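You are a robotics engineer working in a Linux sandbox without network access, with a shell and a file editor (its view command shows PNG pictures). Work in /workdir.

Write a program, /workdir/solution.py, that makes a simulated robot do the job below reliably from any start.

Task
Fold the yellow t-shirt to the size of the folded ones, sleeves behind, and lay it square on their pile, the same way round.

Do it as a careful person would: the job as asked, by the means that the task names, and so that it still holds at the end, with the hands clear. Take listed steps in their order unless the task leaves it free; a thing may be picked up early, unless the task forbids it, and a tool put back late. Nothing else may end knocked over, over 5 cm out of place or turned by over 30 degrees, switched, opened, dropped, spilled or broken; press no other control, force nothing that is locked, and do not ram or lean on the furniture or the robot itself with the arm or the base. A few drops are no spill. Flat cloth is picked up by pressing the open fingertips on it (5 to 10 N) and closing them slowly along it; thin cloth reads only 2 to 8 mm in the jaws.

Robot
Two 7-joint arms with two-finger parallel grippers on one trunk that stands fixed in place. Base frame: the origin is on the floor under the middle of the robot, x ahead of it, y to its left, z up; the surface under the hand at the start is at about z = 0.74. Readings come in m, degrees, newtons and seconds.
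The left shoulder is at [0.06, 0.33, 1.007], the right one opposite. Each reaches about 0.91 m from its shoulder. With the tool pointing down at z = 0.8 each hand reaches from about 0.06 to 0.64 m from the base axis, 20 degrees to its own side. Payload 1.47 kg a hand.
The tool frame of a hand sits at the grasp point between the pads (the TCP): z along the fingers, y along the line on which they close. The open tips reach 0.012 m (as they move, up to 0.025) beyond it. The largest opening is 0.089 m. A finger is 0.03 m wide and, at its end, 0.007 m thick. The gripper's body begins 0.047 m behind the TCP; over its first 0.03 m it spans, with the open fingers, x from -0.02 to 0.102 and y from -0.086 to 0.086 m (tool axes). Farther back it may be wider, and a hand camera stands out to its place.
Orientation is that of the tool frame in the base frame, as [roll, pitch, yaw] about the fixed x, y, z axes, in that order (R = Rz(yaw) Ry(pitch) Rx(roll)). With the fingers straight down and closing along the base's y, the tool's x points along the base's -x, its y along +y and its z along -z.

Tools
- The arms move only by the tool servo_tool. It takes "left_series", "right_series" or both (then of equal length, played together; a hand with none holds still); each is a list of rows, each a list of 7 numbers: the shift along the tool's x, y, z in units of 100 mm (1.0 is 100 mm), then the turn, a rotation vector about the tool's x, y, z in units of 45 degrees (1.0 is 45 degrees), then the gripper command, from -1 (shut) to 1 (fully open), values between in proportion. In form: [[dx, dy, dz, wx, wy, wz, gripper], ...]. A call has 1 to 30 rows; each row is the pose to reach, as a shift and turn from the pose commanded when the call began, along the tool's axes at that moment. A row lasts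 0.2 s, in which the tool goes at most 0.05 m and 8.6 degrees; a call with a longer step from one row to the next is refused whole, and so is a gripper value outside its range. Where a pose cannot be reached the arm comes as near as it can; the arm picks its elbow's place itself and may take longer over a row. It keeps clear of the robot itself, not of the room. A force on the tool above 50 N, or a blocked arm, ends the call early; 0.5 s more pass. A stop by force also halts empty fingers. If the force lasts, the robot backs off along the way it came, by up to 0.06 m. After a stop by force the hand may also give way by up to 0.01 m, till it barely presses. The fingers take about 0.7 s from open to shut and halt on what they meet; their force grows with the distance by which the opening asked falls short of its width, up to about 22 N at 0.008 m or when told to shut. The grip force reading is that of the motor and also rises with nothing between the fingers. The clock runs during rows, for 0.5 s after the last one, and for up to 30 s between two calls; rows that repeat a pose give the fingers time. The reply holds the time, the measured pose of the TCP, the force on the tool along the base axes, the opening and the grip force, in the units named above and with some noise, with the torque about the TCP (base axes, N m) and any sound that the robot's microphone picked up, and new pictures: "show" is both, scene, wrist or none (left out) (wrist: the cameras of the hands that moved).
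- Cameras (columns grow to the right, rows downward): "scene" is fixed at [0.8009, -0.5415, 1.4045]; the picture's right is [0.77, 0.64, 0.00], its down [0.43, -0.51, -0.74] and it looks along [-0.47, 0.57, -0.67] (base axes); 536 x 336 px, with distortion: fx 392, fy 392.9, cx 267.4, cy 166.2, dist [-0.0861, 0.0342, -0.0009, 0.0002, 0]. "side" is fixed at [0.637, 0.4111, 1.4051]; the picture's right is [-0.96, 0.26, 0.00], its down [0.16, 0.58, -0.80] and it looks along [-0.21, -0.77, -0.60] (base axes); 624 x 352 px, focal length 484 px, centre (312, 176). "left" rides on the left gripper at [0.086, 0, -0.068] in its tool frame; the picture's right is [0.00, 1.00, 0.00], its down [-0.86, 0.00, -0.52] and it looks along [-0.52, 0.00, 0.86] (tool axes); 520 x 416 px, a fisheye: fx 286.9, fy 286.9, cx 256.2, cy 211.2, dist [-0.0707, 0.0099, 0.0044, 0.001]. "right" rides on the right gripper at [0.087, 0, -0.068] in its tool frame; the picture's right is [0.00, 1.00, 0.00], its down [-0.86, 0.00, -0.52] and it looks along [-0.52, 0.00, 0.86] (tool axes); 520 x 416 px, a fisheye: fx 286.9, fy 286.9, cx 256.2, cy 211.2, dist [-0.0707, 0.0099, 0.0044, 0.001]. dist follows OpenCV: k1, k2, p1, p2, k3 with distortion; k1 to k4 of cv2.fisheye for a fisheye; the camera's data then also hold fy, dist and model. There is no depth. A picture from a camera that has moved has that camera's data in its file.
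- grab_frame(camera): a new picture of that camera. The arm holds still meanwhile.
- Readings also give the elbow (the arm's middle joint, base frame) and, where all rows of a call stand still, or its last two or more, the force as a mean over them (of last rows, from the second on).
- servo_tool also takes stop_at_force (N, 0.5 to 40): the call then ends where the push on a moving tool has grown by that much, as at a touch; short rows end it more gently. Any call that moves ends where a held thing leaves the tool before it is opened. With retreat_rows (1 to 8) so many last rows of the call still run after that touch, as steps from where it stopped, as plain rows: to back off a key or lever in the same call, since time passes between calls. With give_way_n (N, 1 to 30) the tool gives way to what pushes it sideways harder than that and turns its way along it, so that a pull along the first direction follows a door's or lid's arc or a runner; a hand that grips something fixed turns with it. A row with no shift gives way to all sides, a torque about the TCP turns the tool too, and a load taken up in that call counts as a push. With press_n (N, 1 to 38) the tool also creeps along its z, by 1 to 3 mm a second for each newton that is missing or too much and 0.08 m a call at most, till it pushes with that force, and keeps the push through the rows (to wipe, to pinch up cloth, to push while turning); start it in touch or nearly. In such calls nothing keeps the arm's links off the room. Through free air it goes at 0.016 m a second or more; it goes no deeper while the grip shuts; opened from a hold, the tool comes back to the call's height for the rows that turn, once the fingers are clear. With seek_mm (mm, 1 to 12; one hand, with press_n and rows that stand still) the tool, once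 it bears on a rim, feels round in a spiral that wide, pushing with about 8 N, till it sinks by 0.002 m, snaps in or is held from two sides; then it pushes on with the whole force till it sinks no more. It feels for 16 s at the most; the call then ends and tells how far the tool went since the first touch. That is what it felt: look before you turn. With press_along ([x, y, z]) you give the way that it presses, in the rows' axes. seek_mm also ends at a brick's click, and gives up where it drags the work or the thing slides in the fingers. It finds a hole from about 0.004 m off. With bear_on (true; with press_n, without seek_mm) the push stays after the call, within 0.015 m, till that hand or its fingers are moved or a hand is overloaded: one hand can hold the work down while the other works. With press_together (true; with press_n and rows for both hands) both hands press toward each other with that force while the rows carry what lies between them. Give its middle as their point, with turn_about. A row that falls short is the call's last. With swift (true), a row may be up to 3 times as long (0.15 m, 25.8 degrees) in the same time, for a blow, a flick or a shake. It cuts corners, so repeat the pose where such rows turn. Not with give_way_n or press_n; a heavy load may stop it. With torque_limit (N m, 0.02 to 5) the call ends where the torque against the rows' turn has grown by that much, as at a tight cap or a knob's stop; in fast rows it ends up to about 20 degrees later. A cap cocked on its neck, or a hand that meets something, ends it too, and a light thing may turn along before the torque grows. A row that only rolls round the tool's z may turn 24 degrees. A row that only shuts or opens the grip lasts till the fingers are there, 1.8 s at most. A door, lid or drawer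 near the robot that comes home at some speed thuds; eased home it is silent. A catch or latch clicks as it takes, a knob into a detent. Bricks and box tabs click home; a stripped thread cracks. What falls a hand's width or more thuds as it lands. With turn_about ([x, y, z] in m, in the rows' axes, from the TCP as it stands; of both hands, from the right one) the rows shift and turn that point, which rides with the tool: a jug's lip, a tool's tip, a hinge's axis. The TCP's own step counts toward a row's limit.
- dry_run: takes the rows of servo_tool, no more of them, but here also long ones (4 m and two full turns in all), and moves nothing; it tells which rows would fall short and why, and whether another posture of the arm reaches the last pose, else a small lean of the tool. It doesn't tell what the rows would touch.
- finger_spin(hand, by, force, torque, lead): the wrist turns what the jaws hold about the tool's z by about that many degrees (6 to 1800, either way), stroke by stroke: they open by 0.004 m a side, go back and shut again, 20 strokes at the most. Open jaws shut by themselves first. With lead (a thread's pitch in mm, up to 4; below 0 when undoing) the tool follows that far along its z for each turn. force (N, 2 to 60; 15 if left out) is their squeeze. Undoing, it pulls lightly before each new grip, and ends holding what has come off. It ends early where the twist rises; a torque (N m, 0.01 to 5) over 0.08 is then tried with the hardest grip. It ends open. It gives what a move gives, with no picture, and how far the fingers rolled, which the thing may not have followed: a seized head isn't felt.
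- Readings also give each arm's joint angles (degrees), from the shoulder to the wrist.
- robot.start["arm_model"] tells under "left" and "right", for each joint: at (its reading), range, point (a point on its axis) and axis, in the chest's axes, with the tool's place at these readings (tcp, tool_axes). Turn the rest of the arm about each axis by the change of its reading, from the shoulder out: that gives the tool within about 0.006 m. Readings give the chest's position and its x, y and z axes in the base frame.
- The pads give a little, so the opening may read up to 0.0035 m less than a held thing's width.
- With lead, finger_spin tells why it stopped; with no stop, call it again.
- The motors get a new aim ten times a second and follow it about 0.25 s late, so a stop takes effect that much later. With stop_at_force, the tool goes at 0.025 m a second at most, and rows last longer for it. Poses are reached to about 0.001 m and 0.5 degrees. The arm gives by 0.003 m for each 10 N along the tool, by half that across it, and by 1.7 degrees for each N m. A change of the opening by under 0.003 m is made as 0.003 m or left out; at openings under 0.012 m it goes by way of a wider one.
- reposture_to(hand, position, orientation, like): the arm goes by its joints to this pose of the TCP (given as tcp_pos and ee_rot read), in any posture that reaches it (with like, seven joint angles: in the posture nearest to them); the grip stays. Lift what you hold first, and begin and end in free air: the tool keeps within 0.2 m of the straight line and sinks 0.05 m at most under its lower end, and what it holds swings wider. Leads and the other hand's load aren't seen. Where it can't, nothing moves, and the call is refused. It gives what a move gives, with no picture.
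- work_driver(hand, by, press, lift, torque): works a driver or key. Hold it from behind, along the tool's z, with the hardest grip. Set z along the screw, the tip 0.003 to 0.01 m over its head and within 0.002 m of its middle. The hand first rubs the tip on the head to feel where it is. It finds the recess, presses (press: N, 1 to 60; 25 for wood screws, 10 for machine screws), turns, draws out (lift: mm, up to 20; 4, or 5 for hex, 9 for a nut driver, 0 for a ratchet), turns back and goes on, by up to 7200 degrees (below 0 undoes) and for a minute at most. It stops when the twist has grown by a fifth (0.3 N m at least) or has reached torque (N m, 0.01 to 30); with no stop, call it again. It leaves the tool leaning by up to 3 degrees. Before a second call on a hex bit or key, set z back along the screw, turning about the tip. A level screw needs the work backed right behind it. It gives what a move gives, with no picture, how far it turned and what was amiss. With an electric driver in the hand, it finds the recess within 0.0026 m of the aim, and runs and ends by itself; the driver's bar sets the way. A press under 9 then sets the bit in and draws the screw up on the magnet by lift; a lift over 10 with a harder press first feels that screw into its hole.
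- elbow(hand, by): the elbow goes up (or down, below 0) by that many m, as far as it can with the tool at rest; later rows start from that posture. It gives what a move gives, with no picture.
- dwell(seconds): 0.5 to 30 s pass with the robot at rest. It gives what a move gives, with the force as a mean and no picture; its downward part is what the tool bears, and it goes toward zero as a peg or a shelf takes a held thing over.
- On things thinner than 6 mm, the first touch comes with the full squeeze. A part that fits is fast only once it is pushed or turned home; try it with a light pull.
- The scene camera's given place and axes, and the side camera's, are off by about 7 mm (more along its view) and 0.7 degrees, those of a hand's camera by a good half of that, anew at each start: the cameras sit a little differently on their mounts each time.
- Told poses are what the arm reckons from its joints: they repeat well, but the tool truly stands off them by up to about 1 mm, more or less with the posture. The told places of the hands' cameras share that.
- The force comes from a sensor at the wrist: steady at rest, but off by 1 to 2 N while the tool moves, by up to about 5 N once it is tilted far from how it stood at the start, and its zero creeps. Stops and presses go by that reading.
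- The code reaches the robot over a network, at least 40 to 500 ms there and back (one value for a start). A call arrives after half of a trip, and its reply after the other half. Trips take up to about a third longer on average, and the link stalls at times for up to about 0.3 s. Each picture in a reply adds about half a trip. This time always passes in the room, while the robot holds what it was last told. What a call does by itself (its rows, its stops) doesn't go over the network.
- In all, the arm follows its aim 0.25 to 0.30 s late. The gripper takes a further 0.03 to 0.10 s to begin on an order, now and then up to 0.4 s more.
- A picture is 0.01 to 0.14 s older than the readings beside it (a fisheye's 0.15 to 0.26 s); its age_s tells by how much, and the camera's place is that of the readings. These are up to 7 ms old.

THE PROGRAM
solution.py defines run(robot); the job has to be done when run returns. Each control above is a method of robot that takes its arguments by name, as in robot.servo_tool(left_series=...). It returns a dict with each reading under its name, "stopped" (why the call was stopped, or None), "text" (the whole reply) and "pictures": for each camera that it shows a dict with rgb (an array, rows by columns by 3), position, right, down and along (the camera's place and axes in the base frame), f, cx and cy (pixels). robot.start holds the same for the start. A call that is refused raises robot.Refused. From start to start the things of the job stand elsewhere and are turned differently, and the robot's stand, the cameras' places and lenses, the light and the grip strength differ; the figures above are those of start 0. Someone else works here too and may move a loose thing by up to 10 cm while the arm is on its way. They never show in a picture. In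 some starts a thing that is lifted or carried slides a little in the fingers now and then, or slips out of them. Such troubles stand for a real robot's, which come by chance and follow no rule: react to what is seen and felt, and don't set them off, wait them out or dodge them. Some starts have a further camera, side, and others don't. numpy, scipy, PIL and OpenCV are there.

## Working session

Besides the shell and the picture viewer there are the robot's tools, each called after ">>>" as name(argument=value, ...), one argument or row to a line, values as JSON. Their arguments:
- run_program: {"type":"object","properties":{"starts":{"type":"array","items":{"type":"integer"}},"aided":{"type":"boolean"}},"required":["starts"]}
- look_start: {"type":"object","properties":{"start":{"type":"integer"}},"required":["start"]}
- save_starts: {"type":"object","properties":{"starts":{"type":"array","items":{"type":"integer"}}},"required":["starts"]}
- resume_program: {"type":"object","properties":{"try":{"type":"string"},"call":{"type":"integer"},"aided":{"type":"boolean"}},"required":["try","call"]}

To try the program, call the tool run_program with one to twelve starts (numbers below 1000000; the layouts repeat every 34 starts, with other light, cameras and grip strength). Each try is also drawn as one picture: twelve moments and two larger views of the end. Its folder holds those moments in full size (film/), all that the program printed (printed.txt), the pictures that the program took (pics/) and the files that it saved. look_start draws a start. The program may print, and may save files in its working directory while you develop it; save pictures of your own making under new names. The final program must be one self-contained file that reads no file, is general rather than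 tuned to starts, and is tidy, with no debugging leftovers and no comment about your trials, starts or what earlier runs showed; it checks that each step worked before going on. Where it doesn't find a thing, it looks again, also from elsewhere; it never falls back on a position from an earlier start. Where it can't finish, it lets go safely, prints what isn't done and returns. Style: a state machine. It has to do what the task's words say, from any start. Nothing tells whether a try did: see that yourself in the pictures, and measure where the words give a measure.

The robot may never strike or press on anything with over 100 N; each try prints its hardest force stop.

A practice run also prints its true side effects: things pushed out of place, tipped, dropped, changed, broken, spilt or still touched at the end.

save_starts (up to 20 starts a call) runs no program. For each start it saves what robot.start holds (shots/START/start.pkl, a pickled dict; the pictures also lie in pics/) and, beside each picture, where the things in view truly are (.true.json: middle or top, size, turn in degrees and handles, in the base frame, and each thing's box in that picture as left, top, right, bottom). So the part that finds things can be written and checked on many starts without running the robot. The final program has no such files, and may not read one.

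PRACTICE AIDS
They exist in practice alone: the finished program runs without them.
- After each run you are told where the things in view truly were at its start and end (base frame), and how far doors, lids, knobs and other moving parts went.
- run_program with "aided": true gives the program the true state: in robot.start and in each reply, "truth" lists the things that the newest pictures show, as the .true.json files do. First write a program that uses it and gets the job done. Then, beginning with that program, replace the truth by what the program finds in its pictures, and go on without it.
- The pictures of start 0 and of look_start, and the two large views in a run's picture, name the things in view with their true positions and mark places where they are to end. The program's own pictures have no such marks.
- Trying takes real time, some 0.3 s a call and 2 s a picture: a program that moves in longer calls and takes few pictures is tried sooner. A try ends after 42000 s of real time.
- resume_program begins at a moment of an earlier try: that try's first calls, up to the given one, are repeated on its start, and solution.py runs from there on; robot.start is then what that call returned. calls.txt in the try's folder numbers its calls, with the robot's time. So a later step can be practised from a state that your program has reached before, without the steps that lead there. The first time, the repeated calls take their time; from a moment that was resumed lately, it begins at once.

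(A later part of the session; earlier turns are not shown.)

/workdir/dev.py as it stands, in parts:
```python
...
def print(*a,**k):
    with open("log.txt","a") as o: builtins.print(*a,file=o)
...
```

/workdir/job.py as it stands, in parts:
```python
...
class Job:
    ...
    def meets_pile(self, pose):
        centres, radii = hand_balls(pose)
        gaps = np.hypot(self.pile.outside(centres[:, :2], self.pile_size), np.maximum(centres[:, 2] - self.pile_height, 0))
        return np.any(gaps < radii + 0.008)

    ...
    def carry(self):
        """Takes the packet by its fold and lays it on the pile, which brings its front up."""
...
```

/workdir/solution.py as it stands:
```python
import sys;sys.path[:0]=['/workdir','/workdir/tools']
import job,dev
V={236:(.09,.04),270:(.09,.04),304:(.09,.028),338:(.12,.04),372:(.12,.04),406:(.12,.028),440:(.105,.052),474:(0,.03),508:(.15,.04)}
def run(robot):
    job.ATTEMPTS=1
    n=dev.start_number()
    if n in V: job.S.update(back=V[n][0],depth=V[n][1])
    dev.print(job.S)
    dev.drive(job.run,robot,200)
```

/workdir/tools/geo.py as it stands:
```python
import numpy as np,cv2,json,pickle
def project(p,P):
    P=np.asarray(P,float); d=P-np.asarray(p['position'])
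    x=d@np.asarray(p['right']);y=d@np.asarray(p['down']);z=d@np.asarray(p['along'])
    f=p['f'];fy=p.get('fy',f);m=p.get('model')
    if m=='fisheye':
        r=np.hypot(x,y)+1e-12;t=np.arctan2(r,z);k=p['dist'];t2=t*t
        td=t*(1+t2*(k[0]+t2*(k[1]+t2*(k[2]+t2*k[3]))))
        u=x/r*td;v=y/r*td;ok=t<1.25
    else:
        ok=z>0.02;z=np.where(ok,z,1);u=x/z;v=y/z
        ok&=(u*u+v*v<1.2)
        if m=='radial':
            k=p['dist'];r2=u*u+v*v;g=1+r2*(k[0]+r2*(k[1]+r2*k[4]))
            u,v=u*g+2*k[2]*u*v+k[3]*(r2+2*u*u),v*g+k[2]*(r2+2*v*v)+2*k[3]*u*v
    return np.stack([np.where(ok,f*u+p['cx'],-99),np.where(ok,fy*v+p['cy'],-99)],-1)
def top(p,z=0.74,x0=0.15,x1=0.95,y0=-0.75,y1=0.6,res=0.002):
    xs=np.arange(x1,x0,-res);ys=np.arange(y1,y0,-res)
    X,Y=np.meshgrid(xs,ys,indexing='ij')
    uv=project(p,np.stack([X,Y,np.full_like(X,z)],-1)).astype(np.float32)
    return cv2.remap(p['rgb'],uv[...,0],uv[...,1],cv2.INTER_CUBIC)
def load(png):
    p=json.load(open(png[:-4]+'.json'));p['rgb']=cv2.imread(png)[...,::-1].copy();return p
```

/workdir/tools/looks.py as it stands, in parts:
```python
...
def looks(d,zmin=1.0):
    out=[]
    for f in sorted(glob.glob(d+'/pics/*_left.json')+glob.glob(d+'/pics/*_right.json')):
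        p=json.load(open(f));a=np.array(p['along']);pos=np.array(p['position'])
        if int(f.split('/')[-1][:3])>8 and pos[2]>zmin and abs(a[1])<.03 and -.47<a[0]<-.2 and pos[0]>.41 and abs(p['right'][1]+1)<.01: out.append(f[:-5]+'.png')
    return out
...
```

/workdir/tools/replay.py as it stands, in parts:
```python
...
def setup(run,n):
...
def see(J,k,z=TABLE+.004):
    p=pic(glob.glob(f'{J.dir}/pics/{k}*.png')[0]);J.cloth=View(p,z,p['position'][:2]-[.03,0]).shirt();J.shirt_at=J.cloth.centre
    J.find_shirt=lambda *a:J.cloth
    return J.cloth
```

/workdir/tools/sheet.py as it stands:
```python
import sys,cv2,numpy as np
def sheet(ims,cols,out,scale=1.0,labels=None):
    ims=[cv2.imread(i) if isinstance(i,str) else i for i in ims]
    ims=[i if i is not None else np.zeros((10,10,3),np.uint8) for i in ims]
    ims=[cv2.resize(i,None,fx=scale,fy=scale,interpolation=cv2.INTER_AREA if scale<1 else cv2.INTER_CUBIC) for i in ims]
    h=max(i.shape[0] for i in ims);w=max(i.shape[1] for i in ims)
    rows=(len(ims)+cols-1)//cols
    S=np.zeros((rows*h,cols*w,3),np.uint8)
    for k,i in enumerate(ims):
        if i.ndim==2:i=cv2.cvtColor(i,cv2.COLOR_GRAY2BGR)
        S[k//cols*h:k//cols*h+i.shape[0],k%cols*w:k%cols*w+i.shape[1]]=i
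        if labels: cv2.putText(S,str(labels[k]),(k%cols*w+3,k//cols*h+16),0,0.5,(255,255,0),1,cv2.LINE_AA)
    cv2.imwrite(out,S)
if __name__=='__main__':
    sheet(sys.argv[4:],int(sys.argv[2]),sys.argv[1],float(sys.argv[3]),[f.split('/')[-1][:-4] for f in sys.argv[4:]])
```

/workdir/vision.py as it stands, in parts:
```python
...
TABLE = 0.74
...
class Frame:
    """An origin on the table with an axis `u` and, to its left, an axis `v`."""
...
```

```bash
cd /workdir; cat tools/replay.py; sed -n 1,200p tools/mock.py; cat tools/mockdrv.py
```

```text
"replay helpers: a Job that is set up from a run's pictures and only plans"
import sys,re,os;sys.path[:0]=['/workdir/tools','/workdir']
from vtest import *
import dev,builtins;dev.print=builtins.print
import job,mock
from looks import looks
class Planned(Exception):pass
def setup(run,n):
    d=f'/workdir/runs/{run}_start{n}';m=mock.Mock(n);J=job.Job(m);J.hands.unwind(HANDS)
    fs=[f for f in sorted(glob.glob(d+'/pics/*_left.png')+glob.glob(d+'/pics/*_right.png')) if not f.split('/')[-1].startswith('000')][:4]
    l=next(l for l in open(d+'/log.txt') if l.startswith('pile'));x,y,a,L,W,h=map(float,re.findall(r'-?\d+\.?\d*',l))
    J.pile,J.pile_size,J.pile_height=Frame((x,y),a),np.array([L,W]),h
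    J.table=Table([pic(f) for f in fs],J.pile,J.pile_size);J.dir=d
    def stop(p): raise Planned(p)
    J.take_up=stop
    return J
def see(J,k,z=TABLE+.004):
    p=pic(glob.glob(f'{J.dir}/pics/{k}*.png')[0]);J.cloth=View(p,z,p['position'][:2]-[.03,0]).shirt();J.shirt_at=J.cloth.centre
    J.find_shirt=lambda *a:J.cloth
    return J.cloth
"kinematic mock with a scripted, drawn cloth: checks row limits, reach, wrist range and the code paths"
import sys,os,pickle,json,numpy as np,runpy,cv2
sys.path.insert(0,'/workdir')
from scipy.spatial.transform import Rotation as Rot
import core,vision
import vision
from vision import Frame,SHIRT,along_outline,project,HANDS
SH=pickle.load(open('/workdir/tools/shapes.pkl','rb'))
TABLES=pickle.load(open('/workdir/tools/tables.pkl','rb'));EDGE={n:t.edge for n,t in TABLES.items()}
rect=lambda a,b,c,d:np.array([[a,c],[b,c],[b,d],[a,d]])
circ=lambda c,r:np.array(c)+r*np.array([core.direction(a) for a in range(0,360,20)])
YEL,RED,TEAL,WOOD,DARK=(200,160,45),(205,70,50),(70,120,115),(165,135,108),(150,118,30)
class Refused(Exception):pass
class Mock:
    Refused=Refused
    def __init__(s,n):
        s.start=pickle.load(open(f'/workdir/shots/{n%34}/start.pkl','rb'));T={}
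        for c in s.start['pictures']:
            for t in json.load(open(f'/workdir/shots/{n%34}/pics/000_{c}.true.json'))['things']:T[t['name']]=t
        s.T=T;s.t=0;s.edge=EDGE[n%34];s.k=0
        for h in HANDS: s.start['pictures'][h]['rgb']=np.full((416,520,3),128,np.uint8)
        s.p={h:np.array(s.start[h+'_tcp_pos']) for h in HANDS};s.R={h:Rot.from_euler('xyz',s.start[h+'_ee_rot'],degrees=True).as_matrix() for h in HANDS}
        s.w={h:0.0888 for h in HANDS};s.yaw={h:0. for h in HANDS}
        sh=T['yellow t-shirt'];c=np.array(sh['centre'][:2]);s.fr=Frame(c,core.heading(np.array(sh['neck'][:2])-c));s.stage='heap';s.shape=SH['heap']
        t=T['folded teal t-shirt'];s.pile=Frame(t['centre'][:2],t['yaw']+90);s.stop=T.get('caddy stopper',{'centre':[0,-.7]})['centre'][1]
        s.grab={};s.top=None;s.rolled=int(os.environ.get('MOCK_ROLLED',n%2))
    def tip(s,h): return s.p[h]+s.R[h][:,2]*core.tip_length(s.w[h])
    def released(s,hs):
        tips=[s.tip(h)[:2] for h in hs]
        if len(hs)==2 and s.top is not None:
            mid=(tips[0]+tips[1])/2;f=Frame(mid,core.heading(tips[0]-tips[1])-90)
            if f.u@(s.top-mid)<0: f=Frame(mid,f.angle+180)
            if s.stage=='heap': s.fr,s.stage,s.shape=f,'s1',SH['s1']
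            elif np.linalg.norm(tips[0]-tips[1])>.38: s.fr,s.stage,s.shape=Frame(f.place([.35,0]),f.angle+180),'turned',np.array([[0,.156],[.25,.156],[.27,.19],[.35,.235],[.36,0],[.35,-.235],[.27,-.19],[.25,-.156],[0,-.156]])
            elif f.u[0]>-.7: s.fr,s.stage,s.shape=Frame(f.place([-.04,0]),f.angle),'turned',np.array([[0,.156],[.2,.15],[.25,.18],[.31,.1],[.31,-.1],[.25,-.18],[.2,-.15],[0,-.156]])
            else: s.fr,s.stage,s.shape=Frame(f.place([-.04,0]),f.angle),'flat',along_outline(SHIRT*np.where(np.abs(SHIRT[:,1:])>.2,[1,.9],1),.005)
        elif s.stage in('flat','side'):
            vs=[s.fr.local(s.grab[h])[1] for h in hs]
            if min(vs)*max(vs)<0: s.stage='packet';s.shape=rect(.21,.432,-.084,.084)
            else: v=vs[0];s.stage='side';lim=.078+(.3*np.abs(s.shape[:,0])+(s.shape[:,0]>.25) if len(hs)==1 and s.fr.local(s.grab[hs[0]])[0]<.15 else 0);s.shape[:,1]=np.sign(v)*np.minimum(s.shape[:,1]*np.sign(v),lim)
        elif s.top is not None and s.stage!='packet': s.fr=Frame(tips[0],core.heading(s.top-tips[0]));s.stage='heap';s.shape=np.array([[0,0],[.2,.07],[.4,.06],[.5,0],[.35,-.06],[.15,-.05]])
        else: short=float(os.environ.get('MOCK_SHORT',0))*(s.stage!='placed');s.stage='placed';s.fr=s.pile;s.shape=rect(-.11-short/2,.11-short,-.092,.092)
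        s.grab={};s.top=None
    def pic(s,c):
        if c not in HANDS: return s.start['pictures'][c]
        R=s.R[c];sn,cs=np.sin(np.radians(31.2)),np.cos(np.radians(31.2))
        p={**s.start['pictures'][c],'position':s.p[c]+R@core.CAMERA_AT,'right':R[:,1],'down':R@[-cs,0,-sn],'along':R@[-sn,0,cs]}
        im=np.full((416,520,3),60,np.uint8);e=s.edge
        def draw(xy,z,col):
            q=along_outline(xy,.004);u,v=project(p,np.c_[q,np.full(len(q),z)]);cv2.fillPoly(im,[np.int32(np.c_[u,v]*16)],col,cv2.LINE_AA,4)
        for y in np.arange(-1,.5,.1): draw(rect(e,e+.7,y,y+.11),.74,WOOD)
        draw(rect(e+.42,e+.6,-1,s.stop+.205),.74,(200,200,210));draw(rect(e+.08,e+.3,-1,s.stop+.02),.74,(90,120,100))
        for z in(.745,.76,.78,.802): draw(s.pile.place(rect(-.108,.108,-.09,.09)),z,TEAL if z>.8 else (60,70,110))
        draw(s.pile.place(circ((-.05,0),.03)),.802,RED)
        z=.817 if s.stage=='placed' else .745
        draw(s.fr.place(np.array([[-.01,.14],[.04,.2],[.12,.19],[.1,.14],[.2,.1],[.41,.09],[.37,-.13],[.06,-.11],[.04,-.15],[-.01,-.15]]) if s.stage=='s1' and s.rolled else s.shape),z,YEL)
        if s.stage=='s1': draw(s.fr.place(circ((.07,.02),.02)),z,RED);draw(s.fr.place(np.array([[.392,.08],[.389,.08],[.352,-.12],[.355,-.12]]) if s.rolled else Frame(*SH['hem']).place(rect(.016,.019,-.14,.14))),z,DARK)
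        if s.stage=='turned': draw(s.fr.place(rect(.016,.019,-.15,.15)),z,DARK)
        if s.stage=='placed': draw(s.fr.place(circ((-.05,0),.03)),z,RED)
        p['rgb']=im;s.k+=1
        if os.environ.get('MOCK_PICS'): cv2.imwrite(f'/tmp/mock/{s.k:03d}.png',im[...,::-1])
        return p
    def rd(s,h,p,R,yaw): return core.Pose.read({h+'_tcp_pos':p,h+'_ee_rot':Rot.from_matrix(R).as_euler('xyz',degrees=True)},h,yaw,0)
    def run(s,k,dry):
        ser={h:k[h+'_series'] for h in HANDS if k.get(h+'_series')}
        n=len(next(iter(ser.values())));assert all(len(v)==n for v in ser.values())
        if not 1<=n<=30: raise Refused('rows')
        m=3 if k.get('swift') else 1
        P={h:[(s.p[h],s.R[h])]+[(s.p[h]+s.R[h]@np.array(r[:3])/10,s.R[h]@Rot.from_rotvec(np.array(r[3:6])*45,degrees=True).as_matrix()) for r in v] for h,v in ser.items()}
        for h,v in P.items():
            for a,b in zip(v,v[1:]):
                if not dry and(np.linalg.norm(a[0]-b[0])>0.05*m or np.degrees(Rot.from_matrix(a[1].T@b[1]).magnitude())>8.6*m): raise Refused('step')
        yaw=dict(s.yaw)
        for i in range(1,n+1):
            for h in P:
                q=s.rd(h,*P[h][i],yaw[h]);yaw[h]=q.yaw
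                if not 0.14<core.stretch(h,q)<0.649: return f'{h} hand would fall short: row {i} stretch {core.stretch(h,q):.3f} {q.p}'
                if abs(q.yaw-core.middle_yaw(h,q.p))>185: return f'{h} hand would fall short: row {i} joint 7'
            if not dry:
                rel=[]
                for h in P:
                    w=max(0.006,(ser[h][i-1][6]+1)*0.0444);s.p[h],s.R[h]=P[h][i];s.yaw[h]=yaw[h]
                    if w>.0061 and h in s.grab and s.w[h]<.0061: rel.append(h)
                    if w<.0061<s.w[h]: s.grab[h]=s.tip(h)[:2]
                    s.w[h]=w
                if rel: s.released(rel)
                if s.grab and min(s.p[h][2] for h in s.grab)>1.13: s.top=np.mean([s.p[h][:2] for h in s.grab],axis=0)
                s.t+=0.2
                if 3<k.get('stop_at_force',0)<5 and s.stage=='placed' and min(s.tip(h)[2] for h in P)<.812: return 'stopped: touch'
                if k.get('stop_at_force',9)<3 and np.linalg.norm(s.tip('left')-s.tip('right'))>(.45 if s.stage=='s1' and s.rolled else .28): return 'stopped: the force on the tool changed'
    def force(s,h):
        R=s.R[h];low=s.tip(h)[2]-.013*abs(R[2,0])-(s.w[h]/2+.006)*abs(R[2,1]);floor=.806 if s.stage=='placed' and s.pile.outside(s.p[h][:2],np.array([.22,.18]))==0 else .7415
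        return [0,0,float(np.clip((floor-low)*3000,0,60))]
    def reply(s,text='',stopped=None,cams=()):
        r={'text':text,'stopped':stopped,'clock':s.t,'pictures':{c:s.pic(c) for c in cams}}
        for h in HANDS: r.update({h+'_tcp_pos':list(s.p[h].round(4)),h+'_ee_rot':list(Rot.from_matrix(s.R[h]).as_euler('xyz',degrees=True).round(1)),h+'_grip_width':s.w[h],h+'_contact_force':s.force(h),h+'_grasp_force':0,h+'_joint angles':[0]*7})
        return r
    real=None
    def poses(s,k):
        W={}
        for h in HANDS:
            q=s.rd(h,s.p[h],s.R[h],s.yaw[h]);q.width=s.w[h];W[h]=[q]
            for r in k.get(h+'_series') or []:
                q=s.rd(h,s.p[h]+s.R[h]@np.array(r[:3])/10,s.R[h]@Rot.from_rotvec(np.array(r[3:6])*45,degrees=True).as_matrix(),q.yaw);q.width=(r[6]+1)*.0444;W[h].append(q)
        return W
    def ask(s,W):
        A=s.real;paths=A.fill(W,.4,100.)
        return A.robot.dry_run(**{h+'_series':A.rows(h,p[:30]) for h,p in paths.items()})['text']
    def dry_run(s,**k):
        if s.real:
            try: t=s.ask({h:w[1:] for h,w in s.poses(k).items()})
            except s.real.robot.Refused as e: t='REFUSED fall short '+str(e)
            return {'text':t,'stopped':None}
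        return {'text':s.run(k,True) or 'every row is in reach','stopped':None}
    def servo_tool(s,**k):
        if s.real and s.t>8 and k.get('stop_at_force',9)>3:
            t=s.ask({h:[w[0]]+w[1::2]+w[-1:] for h,w in s.poses(k).items()})
            if 'fall short' in t: open('log.txt','a').write('MOVE '+t[:260]+'\n')
        t=s.run(k,False);s.t+=0.7
        return s.reply(t or '',t if t and t.startswith('stopped') else None,[h for h in HANDS if k.get(h+'_series')] if k.get('show') in('wrist','both') else [])
    def grab_frame(s,camera): return s.reply(cams=[camera])
    def reposture_to(s,hand,position,orientation,like=None):
        s.p[hand]=np.array(position);s.R[hand]=Rot.from_euler('xyz',orientation,degrees=True).as_matrix();s.t+=3
        s.yaw[hand]=s.rd(hand,s.p[hand],s.R[hand],core.middle_yaw(hand,position)).yaw;return s.reply()
    def dwell(s,seconds): s.t+=seconds;return s.reply()
if __name__=='__main__':
    os.makedirs('/tmp/mock',exist_ok=True);os.chdir('/tmp/mock');open('log.txt','w')
    for n in sys.argv[1:]:
        os.environ['MOCK_START']=n;open('log.txt','a').write(f'=== start {n}\n');sys.modules.pop('job',None)
        m=Mock(int(n));runpy.run_path(os.environ.get('MOCK_FILE','/workdir/solution.py'))['run'](m);print(n,m.stage,round(m.t))
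import sys;sys.path[:0]=['/workdir','/workdir/tools']
import job,dev,pickle
TABLES=pickle.load(open('/workdir/tools/tables.pkl','rb'))
def run(robot):
    job.Table=lambda *a:TABLES[dev.start_number()%34]
    dev.drive(job.run,robot,130)
```

```bash
cd /workdir; for n in 372 508; do echo == $n; grep -n -B5 -A1 'TROUBLE \(fold_hem\|lay_by_hem\)' runs/023_start$n/log.txt | cut -c1-420; done; grep -n -B8 -A3 'did not arrive' runs/023_start508/log.txt | cut -c1-400
```

```text
== 372
148-STATE fold_hem
149-fold 22/22 lr 0.02 0.02
150-pinch {'left': ([0.691, -0.062], -166, 284, 18, 2), 'right': ([0.659, -0.162], 149, -301, 10, 4)}
151-#97 [253.2|4245] l(0.715,-0.045,0.859) w49.8 F(0.7,0.5,0.4) j(20,14,129) r(0.679,-0.178,0.866) w50.2 F(-0.4,-0.3,0.2) j(-10,28,137)
152-#98 [258.1|4274] l(0.715,-0.049,0.784) w49.8 F(0.6,0.6,0.2) j(20,14,128) r(0.680,-0.179,0.787) w50.2 F(-0.2,0.0,0.0) j(-9,26,137) stopped in row 2 (right hand): the force on the tool changed by as much as was asked; the commanded pose now lies on the row's line, as far along as the tool got
153:TROUBLE fold_hem: stopped in row 2 (right hand): the force on the tool changed by as much as was asked; the commanded pose now lies on the row's line, as far along as the tool got
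154-STATE recover
== 508
63-STATE lay_by_hem
64-lay hem [ 0.669 -0.111] 165.0 0.435 {'left': 280, 'right': -285}
65-pinch {'left': ([0.71, 0.037], -170, 280, 16, 4), 'right': ([0.644, -0.227], 165, -285, 0, 4)}
66-#42 [106.8|2118] l(0.734,0.049,0.868) w43.6 F(0.0,-0.4,-0.1) j(14,9,116) r(0.668,-0.234,0.867) w44.6 F(0.1,0.0,-0.2) j(24,-22,105)
67-#43 [111.3|2129] l(0.732,0.047,0.782) w43.6 F(-0.2,-0.3,-0.1) j(14,9,114) r(0.667,-0.233,0.781) w44.6 F(-0.2,0.0,-0.3) j(24,-20,103) stopped in row 2 (right hand): the force on the tool changed by as much as was asked; the commanded pose now lies on the row's line, as far along as the tool got
68:TROUBLE lay_by_hem: stopped in row 2 (right hand): the force on the tool changed by as much as was asked; the commanded pose now lies on the row's line, as far along as the tool got
69-STATE recover
350-#239 [547.3|8682] l(0.700,-0.052,0.770) w50.2 F(-0.5,-0.4,3.4) j(22,12,128) r(0.673,-0.169,0.767) w50.2 F(-0.5,0.5,4.0) j(-1,16,116)
351-#240 [549.3|8738] l(0.679,-0.058,0.773) w2.6 F(1.3,-0.1,6.5) j(22,12,129) r(0.652,-0.164,0.770) w7.3 F(2.2,-0.2,7.6) j(-0,16,117)
352-#241 [553.9|8847] l(0.299,0.056,0.786) w2.6 F(-1.7,-0.7,0.0) j(60,-4,-51) r(0.268,-0.048,0.786) w2.3 F(0.7,-0.4,0.9) j(-17,90,165)
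353-#242 [556.5|8881] l(0.263,0.067,0.895) w24.8 F(-1.9,-0.9,-0.3) j(96,-30,-45) r(0.232,-0.037,0.893) w24.4 F(0.2,0.3,0.6) j(14,62,154)
354-#243 [558.2|8885] r(0.270,-0.501,1.129) w88.8 F(-0.1,0.1,-0.4) j(28,-34,37)
355-#244 [560.8|8891] l(0.269,0.500,1.129) w88.8 F(-0.3,-0.3,-0.5) j(48,-55,-146)
356-STATE carry
357-#245 [562.0|8895] l(0.426,0.558,1.131) w88.8 F(-1.2,-0.6,-0.6) j(107,-107,-175) left hand out of reach, approached as far as the arm can: row 2 (row 2: joint 6, 7 at its end (1 is at the shoulder); short by 0.011 m and 2.0 degrees)
358:TROUBLE carry: a hand did not arrive
359-STATE recover
360-#246 [568.5|8918] l(0.270,0.500,1.131) w88.8 F(-0.2,-0.3,-0.4) j(-38,-1,1) r(0.270,-0.501,1.129) w88.8 F(0.2,0.2,-0.1) j(28,-33,37)
361-#247 [571.4|8928] l(0.270,0.500,1.131) w88.8 F(-0.4,-0.2,-0.4) j(-38,-1,1) r(0.270,-0.499,1.131) w88.8 F(0.0,0.5,0.0) j(-38,-1,1)
```

```bash
cd /workdir; ls runs/023_start304/pics | sed -n 60,100p | tr '\n' ' '; cat tools/looks.py; cat tools/vtest.py | head -30; grep -n 'assess fit' runs/023_start304/log.txt runs/023_start508/log.txt | cut -c1-200
```

```text
032_left.png 032_right.json 032_right.png 032_scene.json 032_scene.png 036_left.json 036_left.png 036_right.json 036_right.png 037_left.json 037_left.png 037_right.json 037_right.png 039_left.json 039_left.png 039_right.json 039_right.png 042_left.json 042_left.png 042_right.json 042_right.png 045_left.json 045_left.png 045_right.json 045_right.png 048_left.json 048_left.png 048_right.json 048_right.png 048_scene.json 048_scene.png 052_left.json 052_left.png 052_right.json 052_right.png 054_left.json 054_left.png 054_right.json 054_right.png 057_left.json 057_left.png "looks.py run_dir... : prints the pictures taken from over the shirt (camera looking along -x slightly, high)"
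import sys,glob,json,numpy as np
def looks(d,zmin=1.0):
    out=[]
    for f in sorted(glob.glob(d+'/pics/*_left.json')+glob.glob(d+'/pics/*_right.json')):
        p=json.load(open(f));a=np.array(p['along']);pos=np.array(p['position'])
        if int(f.split('/')[-1][:3])>8 and pos[2]>zmin and abs(a[1])<.03 and -.47<a[0]<-.2 and pos[0]>.41 and abs(p['right'][1]+1)<.01: out.append(f[:-5]+'.png')
    return out
if __name__=='__main__':
    for d in sys.argv[1:]: print(*looks(d))
import sys;sys.path[:0]=['/workdir/tools','/workdir']
from geo import load;from sheet import sheet
from vision import *
import glob,pickle,json,time
import functools
mount=functools.lru_cache(None)(lambda f:mount_error(pic(f,False)))
def pic(f,cal=True):
    p=load(f)
    for k in('position','right','down','along','dist'):p[k]=np.array(p[k])
    if cal:
        p['table colour']=table_colour(load(sorted(glob.glob(f.rsplit('/',1)[0]+'/*_'+f.rsplit('_',1)[1]))[1]))
        e=mount(f.rsplit('/',1)[0]+'/000_'+f.rsplit('_',1)[1]);p['position']=p['position']+e[0]*p['right']+e[1]*p['down']+e[2]*p['along']
    return p
def canvas(v): return np.ascontiguousarray(v.rgb[::-1,::-1,::-1].clip(0,255).astype(np.uint8))
def px(v,xy):
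    c=(np.atleast_2d(xy)-v.low)/v.cell;return np.int32((v.xy.shape[0]-1-c[:,::-1]).round())
def line(im,v,xy,col,closed=True): cv2.polylines(im,[px(v,xy)],closed,col,1)
def truth(n):
    T={}
    for f in glob.glob(f'/workdir/shots/{n%34}/pics/*.true.json'):
        for t in json.load(open(f))['things']:T[t['name']]=t
    return T
runs/023_start304/log.txt:13:assess fit 0.31 [0.698 0.191] -182 print False False len 0.0 hem None area 0.0347
runs/023_start304/log.txt:28:assess fit 0.38 [0.208 0.025] 4 print True True len 0.251 hem (array([ 0.612, -0.032]), 163) area 0.0877
runs/023_start304/log.txt:44:assess fit 0.49 [0.238 0.015] -3 print True True len 0.305 hem (array([ 0.588, -0.006]), 179) area 0.1081
runs/023_start304/log.txt:61:assess fit 0.56 [0.477 0.123] -95 print False False len 0.306 hem (array([0.467, 0.048]), 264) area 0.1108
runs/023_start304/log.txt:78:assess fit 0.95 [0.735 0.057] 179 print False False len 0.324 hem (array([0.734, 0.056]), 178) area 0.1423
runs/023_start304/log.txt:157:assess fit 0.43 [0.405 0.045] 8 print False False len 0.226 hem (array([0.401, 0.194]), -3) area 0.0456
runs/023_start304/log.txt:175:assess fit 0.54 [0.475 0.179] -105 print True True len 0.0 hem None area 0.1004
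runs/023_start304/log.txt:191:assess fit 0.7 [ 0.615 -0.008] -182 print False False len 0.291 hem (array([ 0.613, -0.003]), 178) area 0.1091
runs/023_start304/log.txt:208:assess fit 0.94 [0.73  0.054] -180 print False False len 0.318 hem (array([0.73 , 0.054]), 179) area 0.1391
runs/023_start304/log.txt:286:assess fit 0.35 [ 0.482 -0.049] 71 print False False len 0.156 hem (array([0.392, 0.228]), -3) area 0.0511
runs/023_start304/log.txt:305:assess fit 0.56 [0.47  0.168] -107 print True True len 0.0 hem None area 0.1034
runs/023_start304/log.txt:321:assess fit 0.69 [0.624 0.016] -178 print False False len 0.292 hem (array([0.62 , 0.014]), 181) area 0.1122
runs/023_start304/log.txt:338:assess fit 0.93 [0.725 0.054] -181 print False False len 0.32 hem (array([0.726, 0.054]), 178) area 0.1402
runs/023_start508/log.txt:13:assess fit 0.3 [0.696 0.19 ] -183 print False False len 0.0 hem None area 0.0349
runs/023_start508/log.txt:28:assess fit 0.57 [0.236 0.024] -2 print True True len 0.28 hem (array([ 0.616, -0.03 ]), 160) area 0.0966
runs/023_start508/log.txt:45:assess fit 0.48 [ 0.459 -0.302] 82 print False False len 0.293 hem (array([0.48 , 0.048]), -86) area 0.1024
runs/023_start508/log.txt:62:assess fit 0.84 [ 0.705 -0.105] 166 print False False len 0.295 hem (array([ 0.698, -0.101]), 165) area 0.1274
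runs/023_start508/log.txt:78:assess fit 0.84 [ 0.706 -0.103] 166 print False False len 0.297 hem (array([ 0.701, -0.097]), 166) area 0.1277
runs/023_start508/log.txt:94:assess fit 0.89 [ 0.679 -0.139] 164 print False False len 0.29 hem (array([ 0.678, -0.137]), 164) area 0.1336
runs/023_start508/log.txt:181:assess fit 0.27 [0.356 0.191] 3 print True True len 0.0 hem None area 0.0309
runs/023_start508/log.txt:196:assess fit 0.37 [0.532 0.303] -89 print True True len 0.27 hem (array([0.537, 0.009]), 187) area 0.051
runs/023_start508/log.txt:214:assess fit 0.55 [ 0.456 -0.127] 128 print True True len 0.304 hem (array([ 0.427, -0.14 ]), 128) area 0.0716
runs/023_start508/log.txt:232:assess fit 0.46 [ 0.528 -0.302] 86 print True False len 0.293 hem (array([0.473, 0.055]), -84) area 0.1015
runs/023_start508/log.txt:249:assess fit 0.86 [ 0.704 -0.118] 167 print True True len 0.298 hem (array([ 0.698, -0.121]), 167) area 0.1291
runs/023_start508/log.txt:266:assess fit 0.54 [0.478 0.126] -88 print False False len 0.299 hem (array([0.48 , 0.045]), -85) area 0.1055
runs/023_start508/log.txt:285:assess fit 0.92 [ 0.688 -0.113] 165 print False False len 0.305 hem (array([ 0.69 , -0.109]), 165) area 0.1399
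```

```bash
cd /workdir; cat > /tmp/rp.py <<'E'
import sys;sys.path[:0]=['/workdir/tools','/workdir']
from replay import *
import job
from job import *
def one(n,k,body,pile,size,h):
    J=setup('023',n);J.body=Frame(*body);J.pile=Frame(*pile);J.pile_size=np.array(size);J.pile_height=h
    see(J,k,TABLE+.012);J.find_pile=lambda *a:None
    can=J.can
    def spy(p,ways):
        none=[ (h,i) for h,w in ways.items() for i,q in enumerate(w) if q is None]
        if none: print('  none',none);return False
        mp=[(h,i) for h,w in ways.items() for i,q in enumerate(w) if J.meets_pile(q)]
        print('  pile',mp,'gap',np.round(list(map(hand_gap,*ways.values())),3))
        return can(p,ways)
    J.can=spy
    pp=J.put_on_pile
    def spy2(c,f,l):
        print(len(c),'choices',[(round(d),[(round(q.yaw),g.spot.round(3)) for g,q in p.values()]) for d,p in c]);return pp(c,f,l)
    J.put_on_pile=spy2
    try:J.carry()
    except Planned as e: print('planned')
    except OutOfReach as e: print(e)
print([f.split('/')[-1] for f in looks('/workdir/runs/023_start304',.98)])
print([f.split('/')[-1] for f in looks('/workdir/runs/023_start508',.98)])
E
python3 /tmp/rp.py
```

```text
['009_left.png', '023_left.png', '036_left.png', '037_right.png', '052_right.png', '065_left.png', '067_left.png', '068_left.png', '085_left.png', '100_left.png', '103_left.png', '117_left.png', '119_left.png', '120_left.png', '132_left.png', '145_left.png', '147_left.png', '160_left.png', '161_right.png', '173_left.png', '174_left.png', '175_left.png', '189_left.png', '203_left.png', '216_left.png', '218_left.png', '219_left.png', '232_left.png', '245_left.png', '247_left.png', '259_left.png', '260_left.png', '272_left.png', '273_left.png', '288_left.png', '299_left.png', '312_left.png', '316_left.png',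 '317_left.png']
['010_left.png', '024_left.png', '038_right.png', '052_right.png', '053_right.png', '063_right.png', '065_right.png', '079_right.png', '081_right.png', '082_right.png', '083_right.png', '101_right.png', '116_right.png', '119_right.png', '137_left.png', '139_left.png', '152_right.png', '165_left.png', '178_left.png', '180_left.png', '193_right.png', '206_right.png', '207_right.png', '219_right.png', '231_right.png', '233_right.png', '235_right.png', '237_right.png', '259_right.png', '272_right.png', '274_right.png', '289_right.png', '291_left.png', '292_left.png', '293_right.png', '305_left.png', '314_left.png', '324_left.png']
```

```bash
cd /workdir; cat >> /tmp/rp.py <<'E'
one(304,'103',((.735,.057),179),((.5893,.5075),28.9),(.2271,.1887),.7976)
one(304,'219',((.73,.054),180),((.5906,.508),28.9),(.2264,.1881),.7988)
one(508,'119',((.679,-.139),164),((.5875,.5045),28.9),(.2281,.1887),.7985)
E
python3 /tmp/rp.py 2>&1 | tail -n +3 | cut -c1-400
```

```text
packet [0.44  0.162] [-0.008 -0.082] [0.43 0.08]
ATTEMPT 1 the packet is not of the pile's size
Attempt 1: the packet is not of the pile's size.
packet [0.214 0.168] [ 0.227 -0.079] [0.441 0.089]
3 choices [(60, [(270, array([0.474, 0.111])), (-90, array([ 0.472, -0.013]))]), (26, [(270, array([0.474, 0.111])), (-270, array([ 0.472, -0.013]))]), (66, [(90, array([0.474, 0.111])), (-270, array([ 0.472, -0.013]))])]
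  none [('right', 9)]
  none [('right', 9)]
  none [('right', 9)]
  none [('right', 9)]
  none [('right', 9)]
  none [('right', 9)]
the arms cannot carry the packet to the pile
packet [0.435 0.166] [-0.003 -0.081] [0.433 0.085]
ATTEMPT 1 the packet is not of the pile's size
Attempt 1: the packet is not of the pile's size.
```

```bash
cd /workdir; cat tools/chk.py; cat tools/ends.py; python3 tools/ends.py 023 474 372 237; ls runs/023_start474 runs/023_start474/film; ls runs/023_start474/pics | grep png | tail -24 | tr '\n' ' '
```

```text
"chk.py out cols RUN start...: the look of each check state, laid flat in the true pile frame with the pile's true outline"
import sys,re,json;sys.path[:0]=['/workdir/tools']
from vtest import *
out,cols,run=sys.argv[1],int(sys.argv[2]),sys.argv[3];ims=[];lab=[]
def check_pics(d):
    "picture files of the look in each check"
    L=open(d+'/log.txt').read().split('\n');res=[]
    from looks import looks
    fs=list(looks(d))
    T=[json.loads(l) for l in open(d+'/truth.jsonl')] if os.path.exists(d+'/truth.jsonl') else []
    pile=next(l for l in L if l.startswith('pile'))
    x,y,a=map(float,re.findall(r'-?\d+\.?\d*',pile)[:3])
    for f in fs:
        p=pic(f)
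        if abs(p['position'][2]-(.812+.33))<.03 and np.linalg.norm(p['position'][:2]-[x,y])<.15:
            c=View(p,.812,(x,y)).shirt()
            if c and np.linalg.norm(c.centre-[x,y])<.1: res.append((f,p,Frame((x,y),a)))
    return res
import os
if __name__=='__main__':
  for n in sys.argv[4:]:
    for f,p,fr in check_pics(f'/workdir/runs/{run}_start{n}'):
        res=.001;h=.17;s=np.arange(-h,h,res);uv=np.stack(np.meshgrid(-s,-s,indexing='ij'),-1)
        xy=fr.place(uv);im=cv2.remap(p['rgb'],*project(p,np.dstack([xy,np.full(xy.shape[:2],.812)])),cv2.INTER_CUBIC)
        im=np.uint8(np.clip(im*(185/np.percentile(im[120:220,120:220,0],60)),0,255))[...,::-1].copy()
        a,b=int(.229/2/res),int(.189/2/res);c=len(s)//2
        cv2.rectangle(im,(c-b,c-a),(c+b,c+a),(255,0,0),1)
        ims.append(im);lab.append(f'{n}/{f.split("/")[-1][:5]}')
  sheet(ims,cols,out,1.0,lab)
"ends.py RUN [starts]: true hem corners, sleeve tips and neck in the true pile frame (mm) at each check"
import sys,json,glob,re,numpy as np;sys.path[:0]=['/workdir']
from vision import Frame
run=sys.argv[1]
for d in [f'/workdir/runs/{run}_start{n}' for n in sys.argv[2:]] or sorted(glob.glob(f'/workdir/runs/{run}_start*')):
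    T=[json.loads(l) for l in open(d+'/truth.jsonl')];L=open(d+'/log.txt').read().split('\n')
    for i,l in enumerate(L):
        if l=='STATE check':
            c=int(re.match(r'#(\d+)',next(x for x in L[i:] if x.startswith('#')))[1])
            y=[t for t in T if t['name'].startswith('yellow') and t['call']<=c][-1];P=[t for t in T if t['name'].startswith('folded teal')];p=[t for t in P if t['call']<=c+1][-1]
            fr=Frame(P[0]['centre'][:2],P[0]['yaw']+90);f=lambda q:[int(1000*x) for x in(*fr.local(q[:2]),q[2]-.802)]
            print(d.split('start')[1],'hem',*map(f,y['own_corners'][:2]),'neck',f(y['neck']),'mid',f(y['centre']),'teal',f(p['centre'])[:2])
474 hem [63, 57, 5] [54, -36, 4] neck [77, -22, 2] mid [-38, -4, 17] teal [0, 0]
474 hem [62, 55, 4] [52, -37, 2] neck [84, -24, 2] mid [-36, -4, 17] teal [-1, 0]
372 hem [7, 58, 10] [-3, -41, 10] neck [3, -29, 7] mid [-97, -8, -4] teal [0, 0]
372 hem [85, 71, 10] [86, -40, 9] neck [97, -27, 3] mid [-15, -9, 12] teal [17, 1]
237 hem [0, 19, 2] [42, -47, 5] neck [73, -2, 2] mid [-10, -2, 20] teal [0, 0]
runs/023_start474:
calls.txt
film
film.png
log.txt
pics
printed.txt
solution.py
truth.jsonl

runs/023_start474/film:
00_0s.png
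01_20s.png
02_40s.png
03_57s.png
04_74s.png
05_92s.png
06_105s.png
07_129s.png
08_157s.png
09_191s.png
10_213s.png
11_234s.png
108_left.png 111_left.png 112_left.png 114_left.png 114_right.png 117_left.png 117_right.png 118_left.png 118_right.png 119_left.png 119_right.png 119_scene.png 120_left.png 120_right.png 120_scene.png 124_left.png 125_left.png 125_scene.png 127_left.png 129_left.png 134_left.png 138_left.png 139_left.png 139_scene.png 
```

```bash
cd /workdir; python3 - <<'E'
import sys;sys.path[:0]=['/workdir/tools','/workdir']
import cv2,numpy as np
from sheet import sheet
d='runs/023_start474/pics/'
ims=[];lab=[]
for f in ['119_scene','120_scene','125_scene','139_scene']:
    im=cv2.imread(d+f+'.png');h,w=im.shape[:2]
    ims.append(cv2.resize(im[20:200,280:520],None,fx=2.2,fy=2.2,interpolation=cv2.INTER_CUBIC));lab.append(f)
for f in ['124_left','138_left']:
    im=cv2.imread(d+f+'.png')
    ims.append(cv2.resize(im[40:265,110:410],(528,396),interpolation=cv2.INTER_CUBIC));lab.append(f)
sheet(ims,3,'v/l32.png',1.0,lab)
E
```

```text
(no output)
```

View /workdir/v/l32.png

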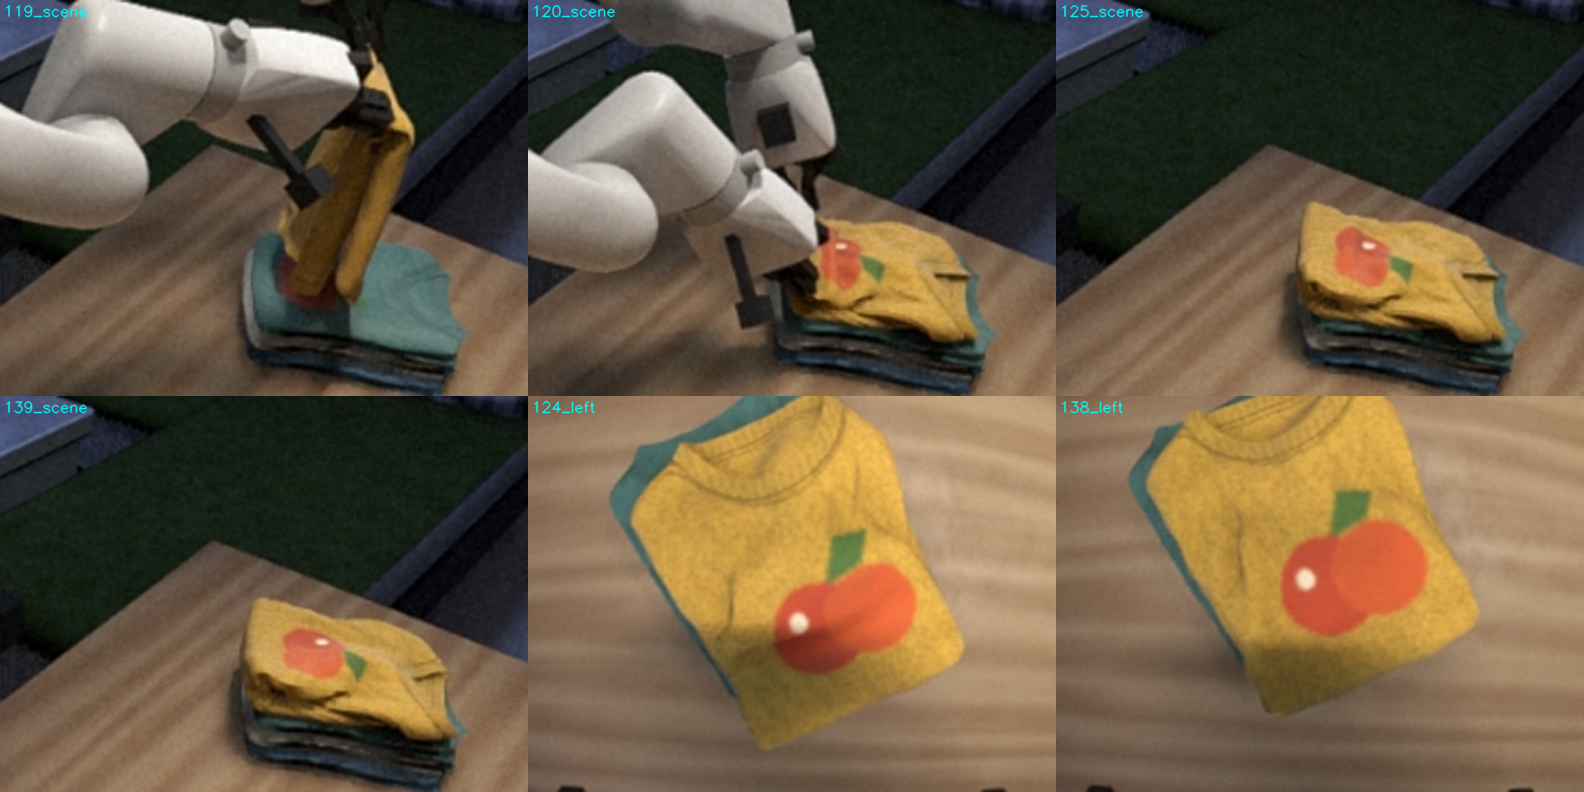

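```bash
cd /workdir; for d in runs/022_* runs/023_start{204,217,237,474}; do n=${d##*start}; echo "$n L$((n%34)) $(grep -E '^(packet|carry|result)' $d/log.txt | head -3 | sed 's/{.*//;s/0\./\./g;s/  */ /g' | tr '\n' ' ')"; done; python3 tools/ends.py 022; grep -h '^carry' /tmp/mock/log.txt | awk '{print $2}' | tr '\n' ' '; diff <(sed -n '/def put_on_pile/,/def drawing_out/p' old/job_022.py 2>/dev/null) <(sed -n '/def put_on_pile/,/def drawing_out/p' job.py); ls old
```

```text
170 L0 packet [.221 .169] [ .211 -.082] [.428 .088] carry .074 True 25 result [-.004 . ] [-. -.001] [.237 .178]  
175 L5 packet [.222 .176] [ .21 -.094] [.432 .083] carry .148 False 25 result [ . -.005] [.01 .004] [.239 .199]  
178 L8 packet [.222 .165] [ .21 -.09] [.428 .075] carry .149 False 25 result [-.001 .013] [.01 .006] [.238 .179]  
183 L13 packet [.218 .161] [ .214 -.081] [.425 .08 ] carry .099 True 25 result [-.001 .013] [.016 .004] [.24 .178]  
184 L14 packet [.216 .168] [ .216 -.085] [.428 .083] carry .149 False 25 result [-.007 .005] [ .002 -.002] [.235 .182]  
186 L16 packet [.215 .171] [ .22 -.092] [.434 .079] carry .149 False 25 result [-.011 .008] [-.003 .001] [.231 .177]  
187 L17 packet [.215 .163] [ .218 -.082] [.433 .081] carry .15 False 25 result [-.008 .012] [-.008 .003] [.229 .184]  
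191 L21 packet [.219 .171] [ .213 -.087] [.428 .084] carry .149 False 5 result [-.008 .01 ] [-. .005] [.235 .184]  
195 L25 packet [.215 .181] [ .217 -.086] [.426 .096] carry .149 False 25 result [-.007 .002] [.002 .011] [.238 .195]  
200 L30 packet [.217 .173] [ .215 -.077] [.427 .096] carry .149 False 25 result [-.009 .008] [-.002 .006] [.241 .185]  
202 L32 packet [.222 .168] [ .218 -.083] [.44 .084] carry -.052 True 25 result [-.018 -.003] [-.024 -.016] [.221 .173]  
203 L33 packet [.218 .168] [ .221 -.088] [.439 .08 ] carry .024 True 25 
204 L0 packet [.219 .162] [ .213 -.08 ] [.429 .082] carry .074 True 25 result [-.005 -.013] [ .01 -.007] [.235 .197]  
217 L13 packet [.222 .171] [ .218 -.087] [.44 .084] carry .114 False 25 result [ .002 -.002] [.001 .005] [.227 .197]  
237 L33 packet [.216 .164] [ .217 -.08 ] [.434 .083] carry .025 True 25 result [ .002 -.002] [-.013 -.004] [.217 .19 ]  
474 L32 packet [.218 .168] [ .223 -.084] [.44 .084] carry -.042 True 25 result [-.023 -.004] [-.023 -.012] [.222 .176]  
170 hem [95, 46, 4] [85, -13, 9] neck [99, -15, 3] mid [-17, -5, 15] teal [0, 0]
175 hem [88, 54, 8] [87, -45, 6] neck [113, -14, 0] mid [-2, -5, 13] teal [0, 0]
178 hem [77, 27, 5] [69, -13, 5] neck [104, 4, 2] mid [-8, 0, 17] teal [0, 0]
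183 hem [91, 51, 9] [68, 0, 14] neck [108, -3, 7] mid [-6, 4, 16] teal [-26, 0]
184 hem [96, 51, 7] [85, -18, 10] neck [104, -10, 2] mid [-10, 3, 13] teal [0, 0]
186 hem [90, 46, 7] [88, -10, 7] neck [92, -8, 11] mid [-22, 0, 13] teal [0, 0]
187 hem [89, 46, 7] [82, -21, 9] neck [86, -2, 5] mid [-19, 4, 14] teal [0, 0]
191 hem [83, 45, 5] [82, -43, 8] neck [98, 5, 2] mid [-14, 3, 14] teal [0, 0]
195 hem [79, 74, 8] [67, -17, 8] neck [105, -7, 2] mid [-15, 0, 14] teal [0, 0]
200 hem [89, 42, 12] [74, -36, 3] neck [96, 4, 10] mid [-15, 2, 13] teal [0, 0]
202 hem [43, 23, 6] [43, -19, 4] neck [78, -21, 2] mid [-37, -6, 19] teal [0, 0]
0.075 0.151 0.151 0.151 0.151 0.151 0.15 0.151 0.15 0.15 0.15 0.153 0.151 0.116 0.151 0.15 0.15 0.151 0.072 0.151 0.151 0.152 0.151 0.136 0.131 0.151 0.151 0.151 0.151 0.15 0.151 0.15 -0.047 0.036 3,5c3,5
<         Where the hands do not reach that far, they swing it out."""
<         hands, pile, top = self.hands, self.pile, self.pile_height
<         end, beyond = 0.019 - self.pile_size[0] / 2, self.pile_size[0] / 2 + 0.035
---
>         Where the hands do not reach that far, they swing it out. They aim a little to the right, as the flap that lies inside swells."""
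>         hands, pile, top = self.hands, Frame(self.pile.place([0, -0.004]), self.pile.angle - 2), self.pile_height
>         end, beyond = 0.021 - self.pile_size[0] / 2, self.pile_size[0] / 2 + 0.035
25c25
<                            (min(0.03, (far - end) / 4), 0.055)]
---
>                            (min(0.03, (far - end) / 4), max(0.055, 0.55 * (far - end)))]
29c29,30
<             back = [hold(end + 0.025, 0.035), hold(end, 0.024)]
---
>             taut = min(end, far - S["back"])
>             back = [hold(taut + 0.025, 0.037), hold(taut, 0.026)]
38c39
<         self.shirt_at = pile.origin
---
>         self.shirt_at, self.pulls = pile.origin, 0
core_008.py
core_010.py
job_008.py
job_010.py
job_011.py
job_015.py
job_019.py
job_020.py
job_022.py
job_023.py
vision_008.py
vision_010.py
vision_011.py
vision_019.py
vision_022.py
```

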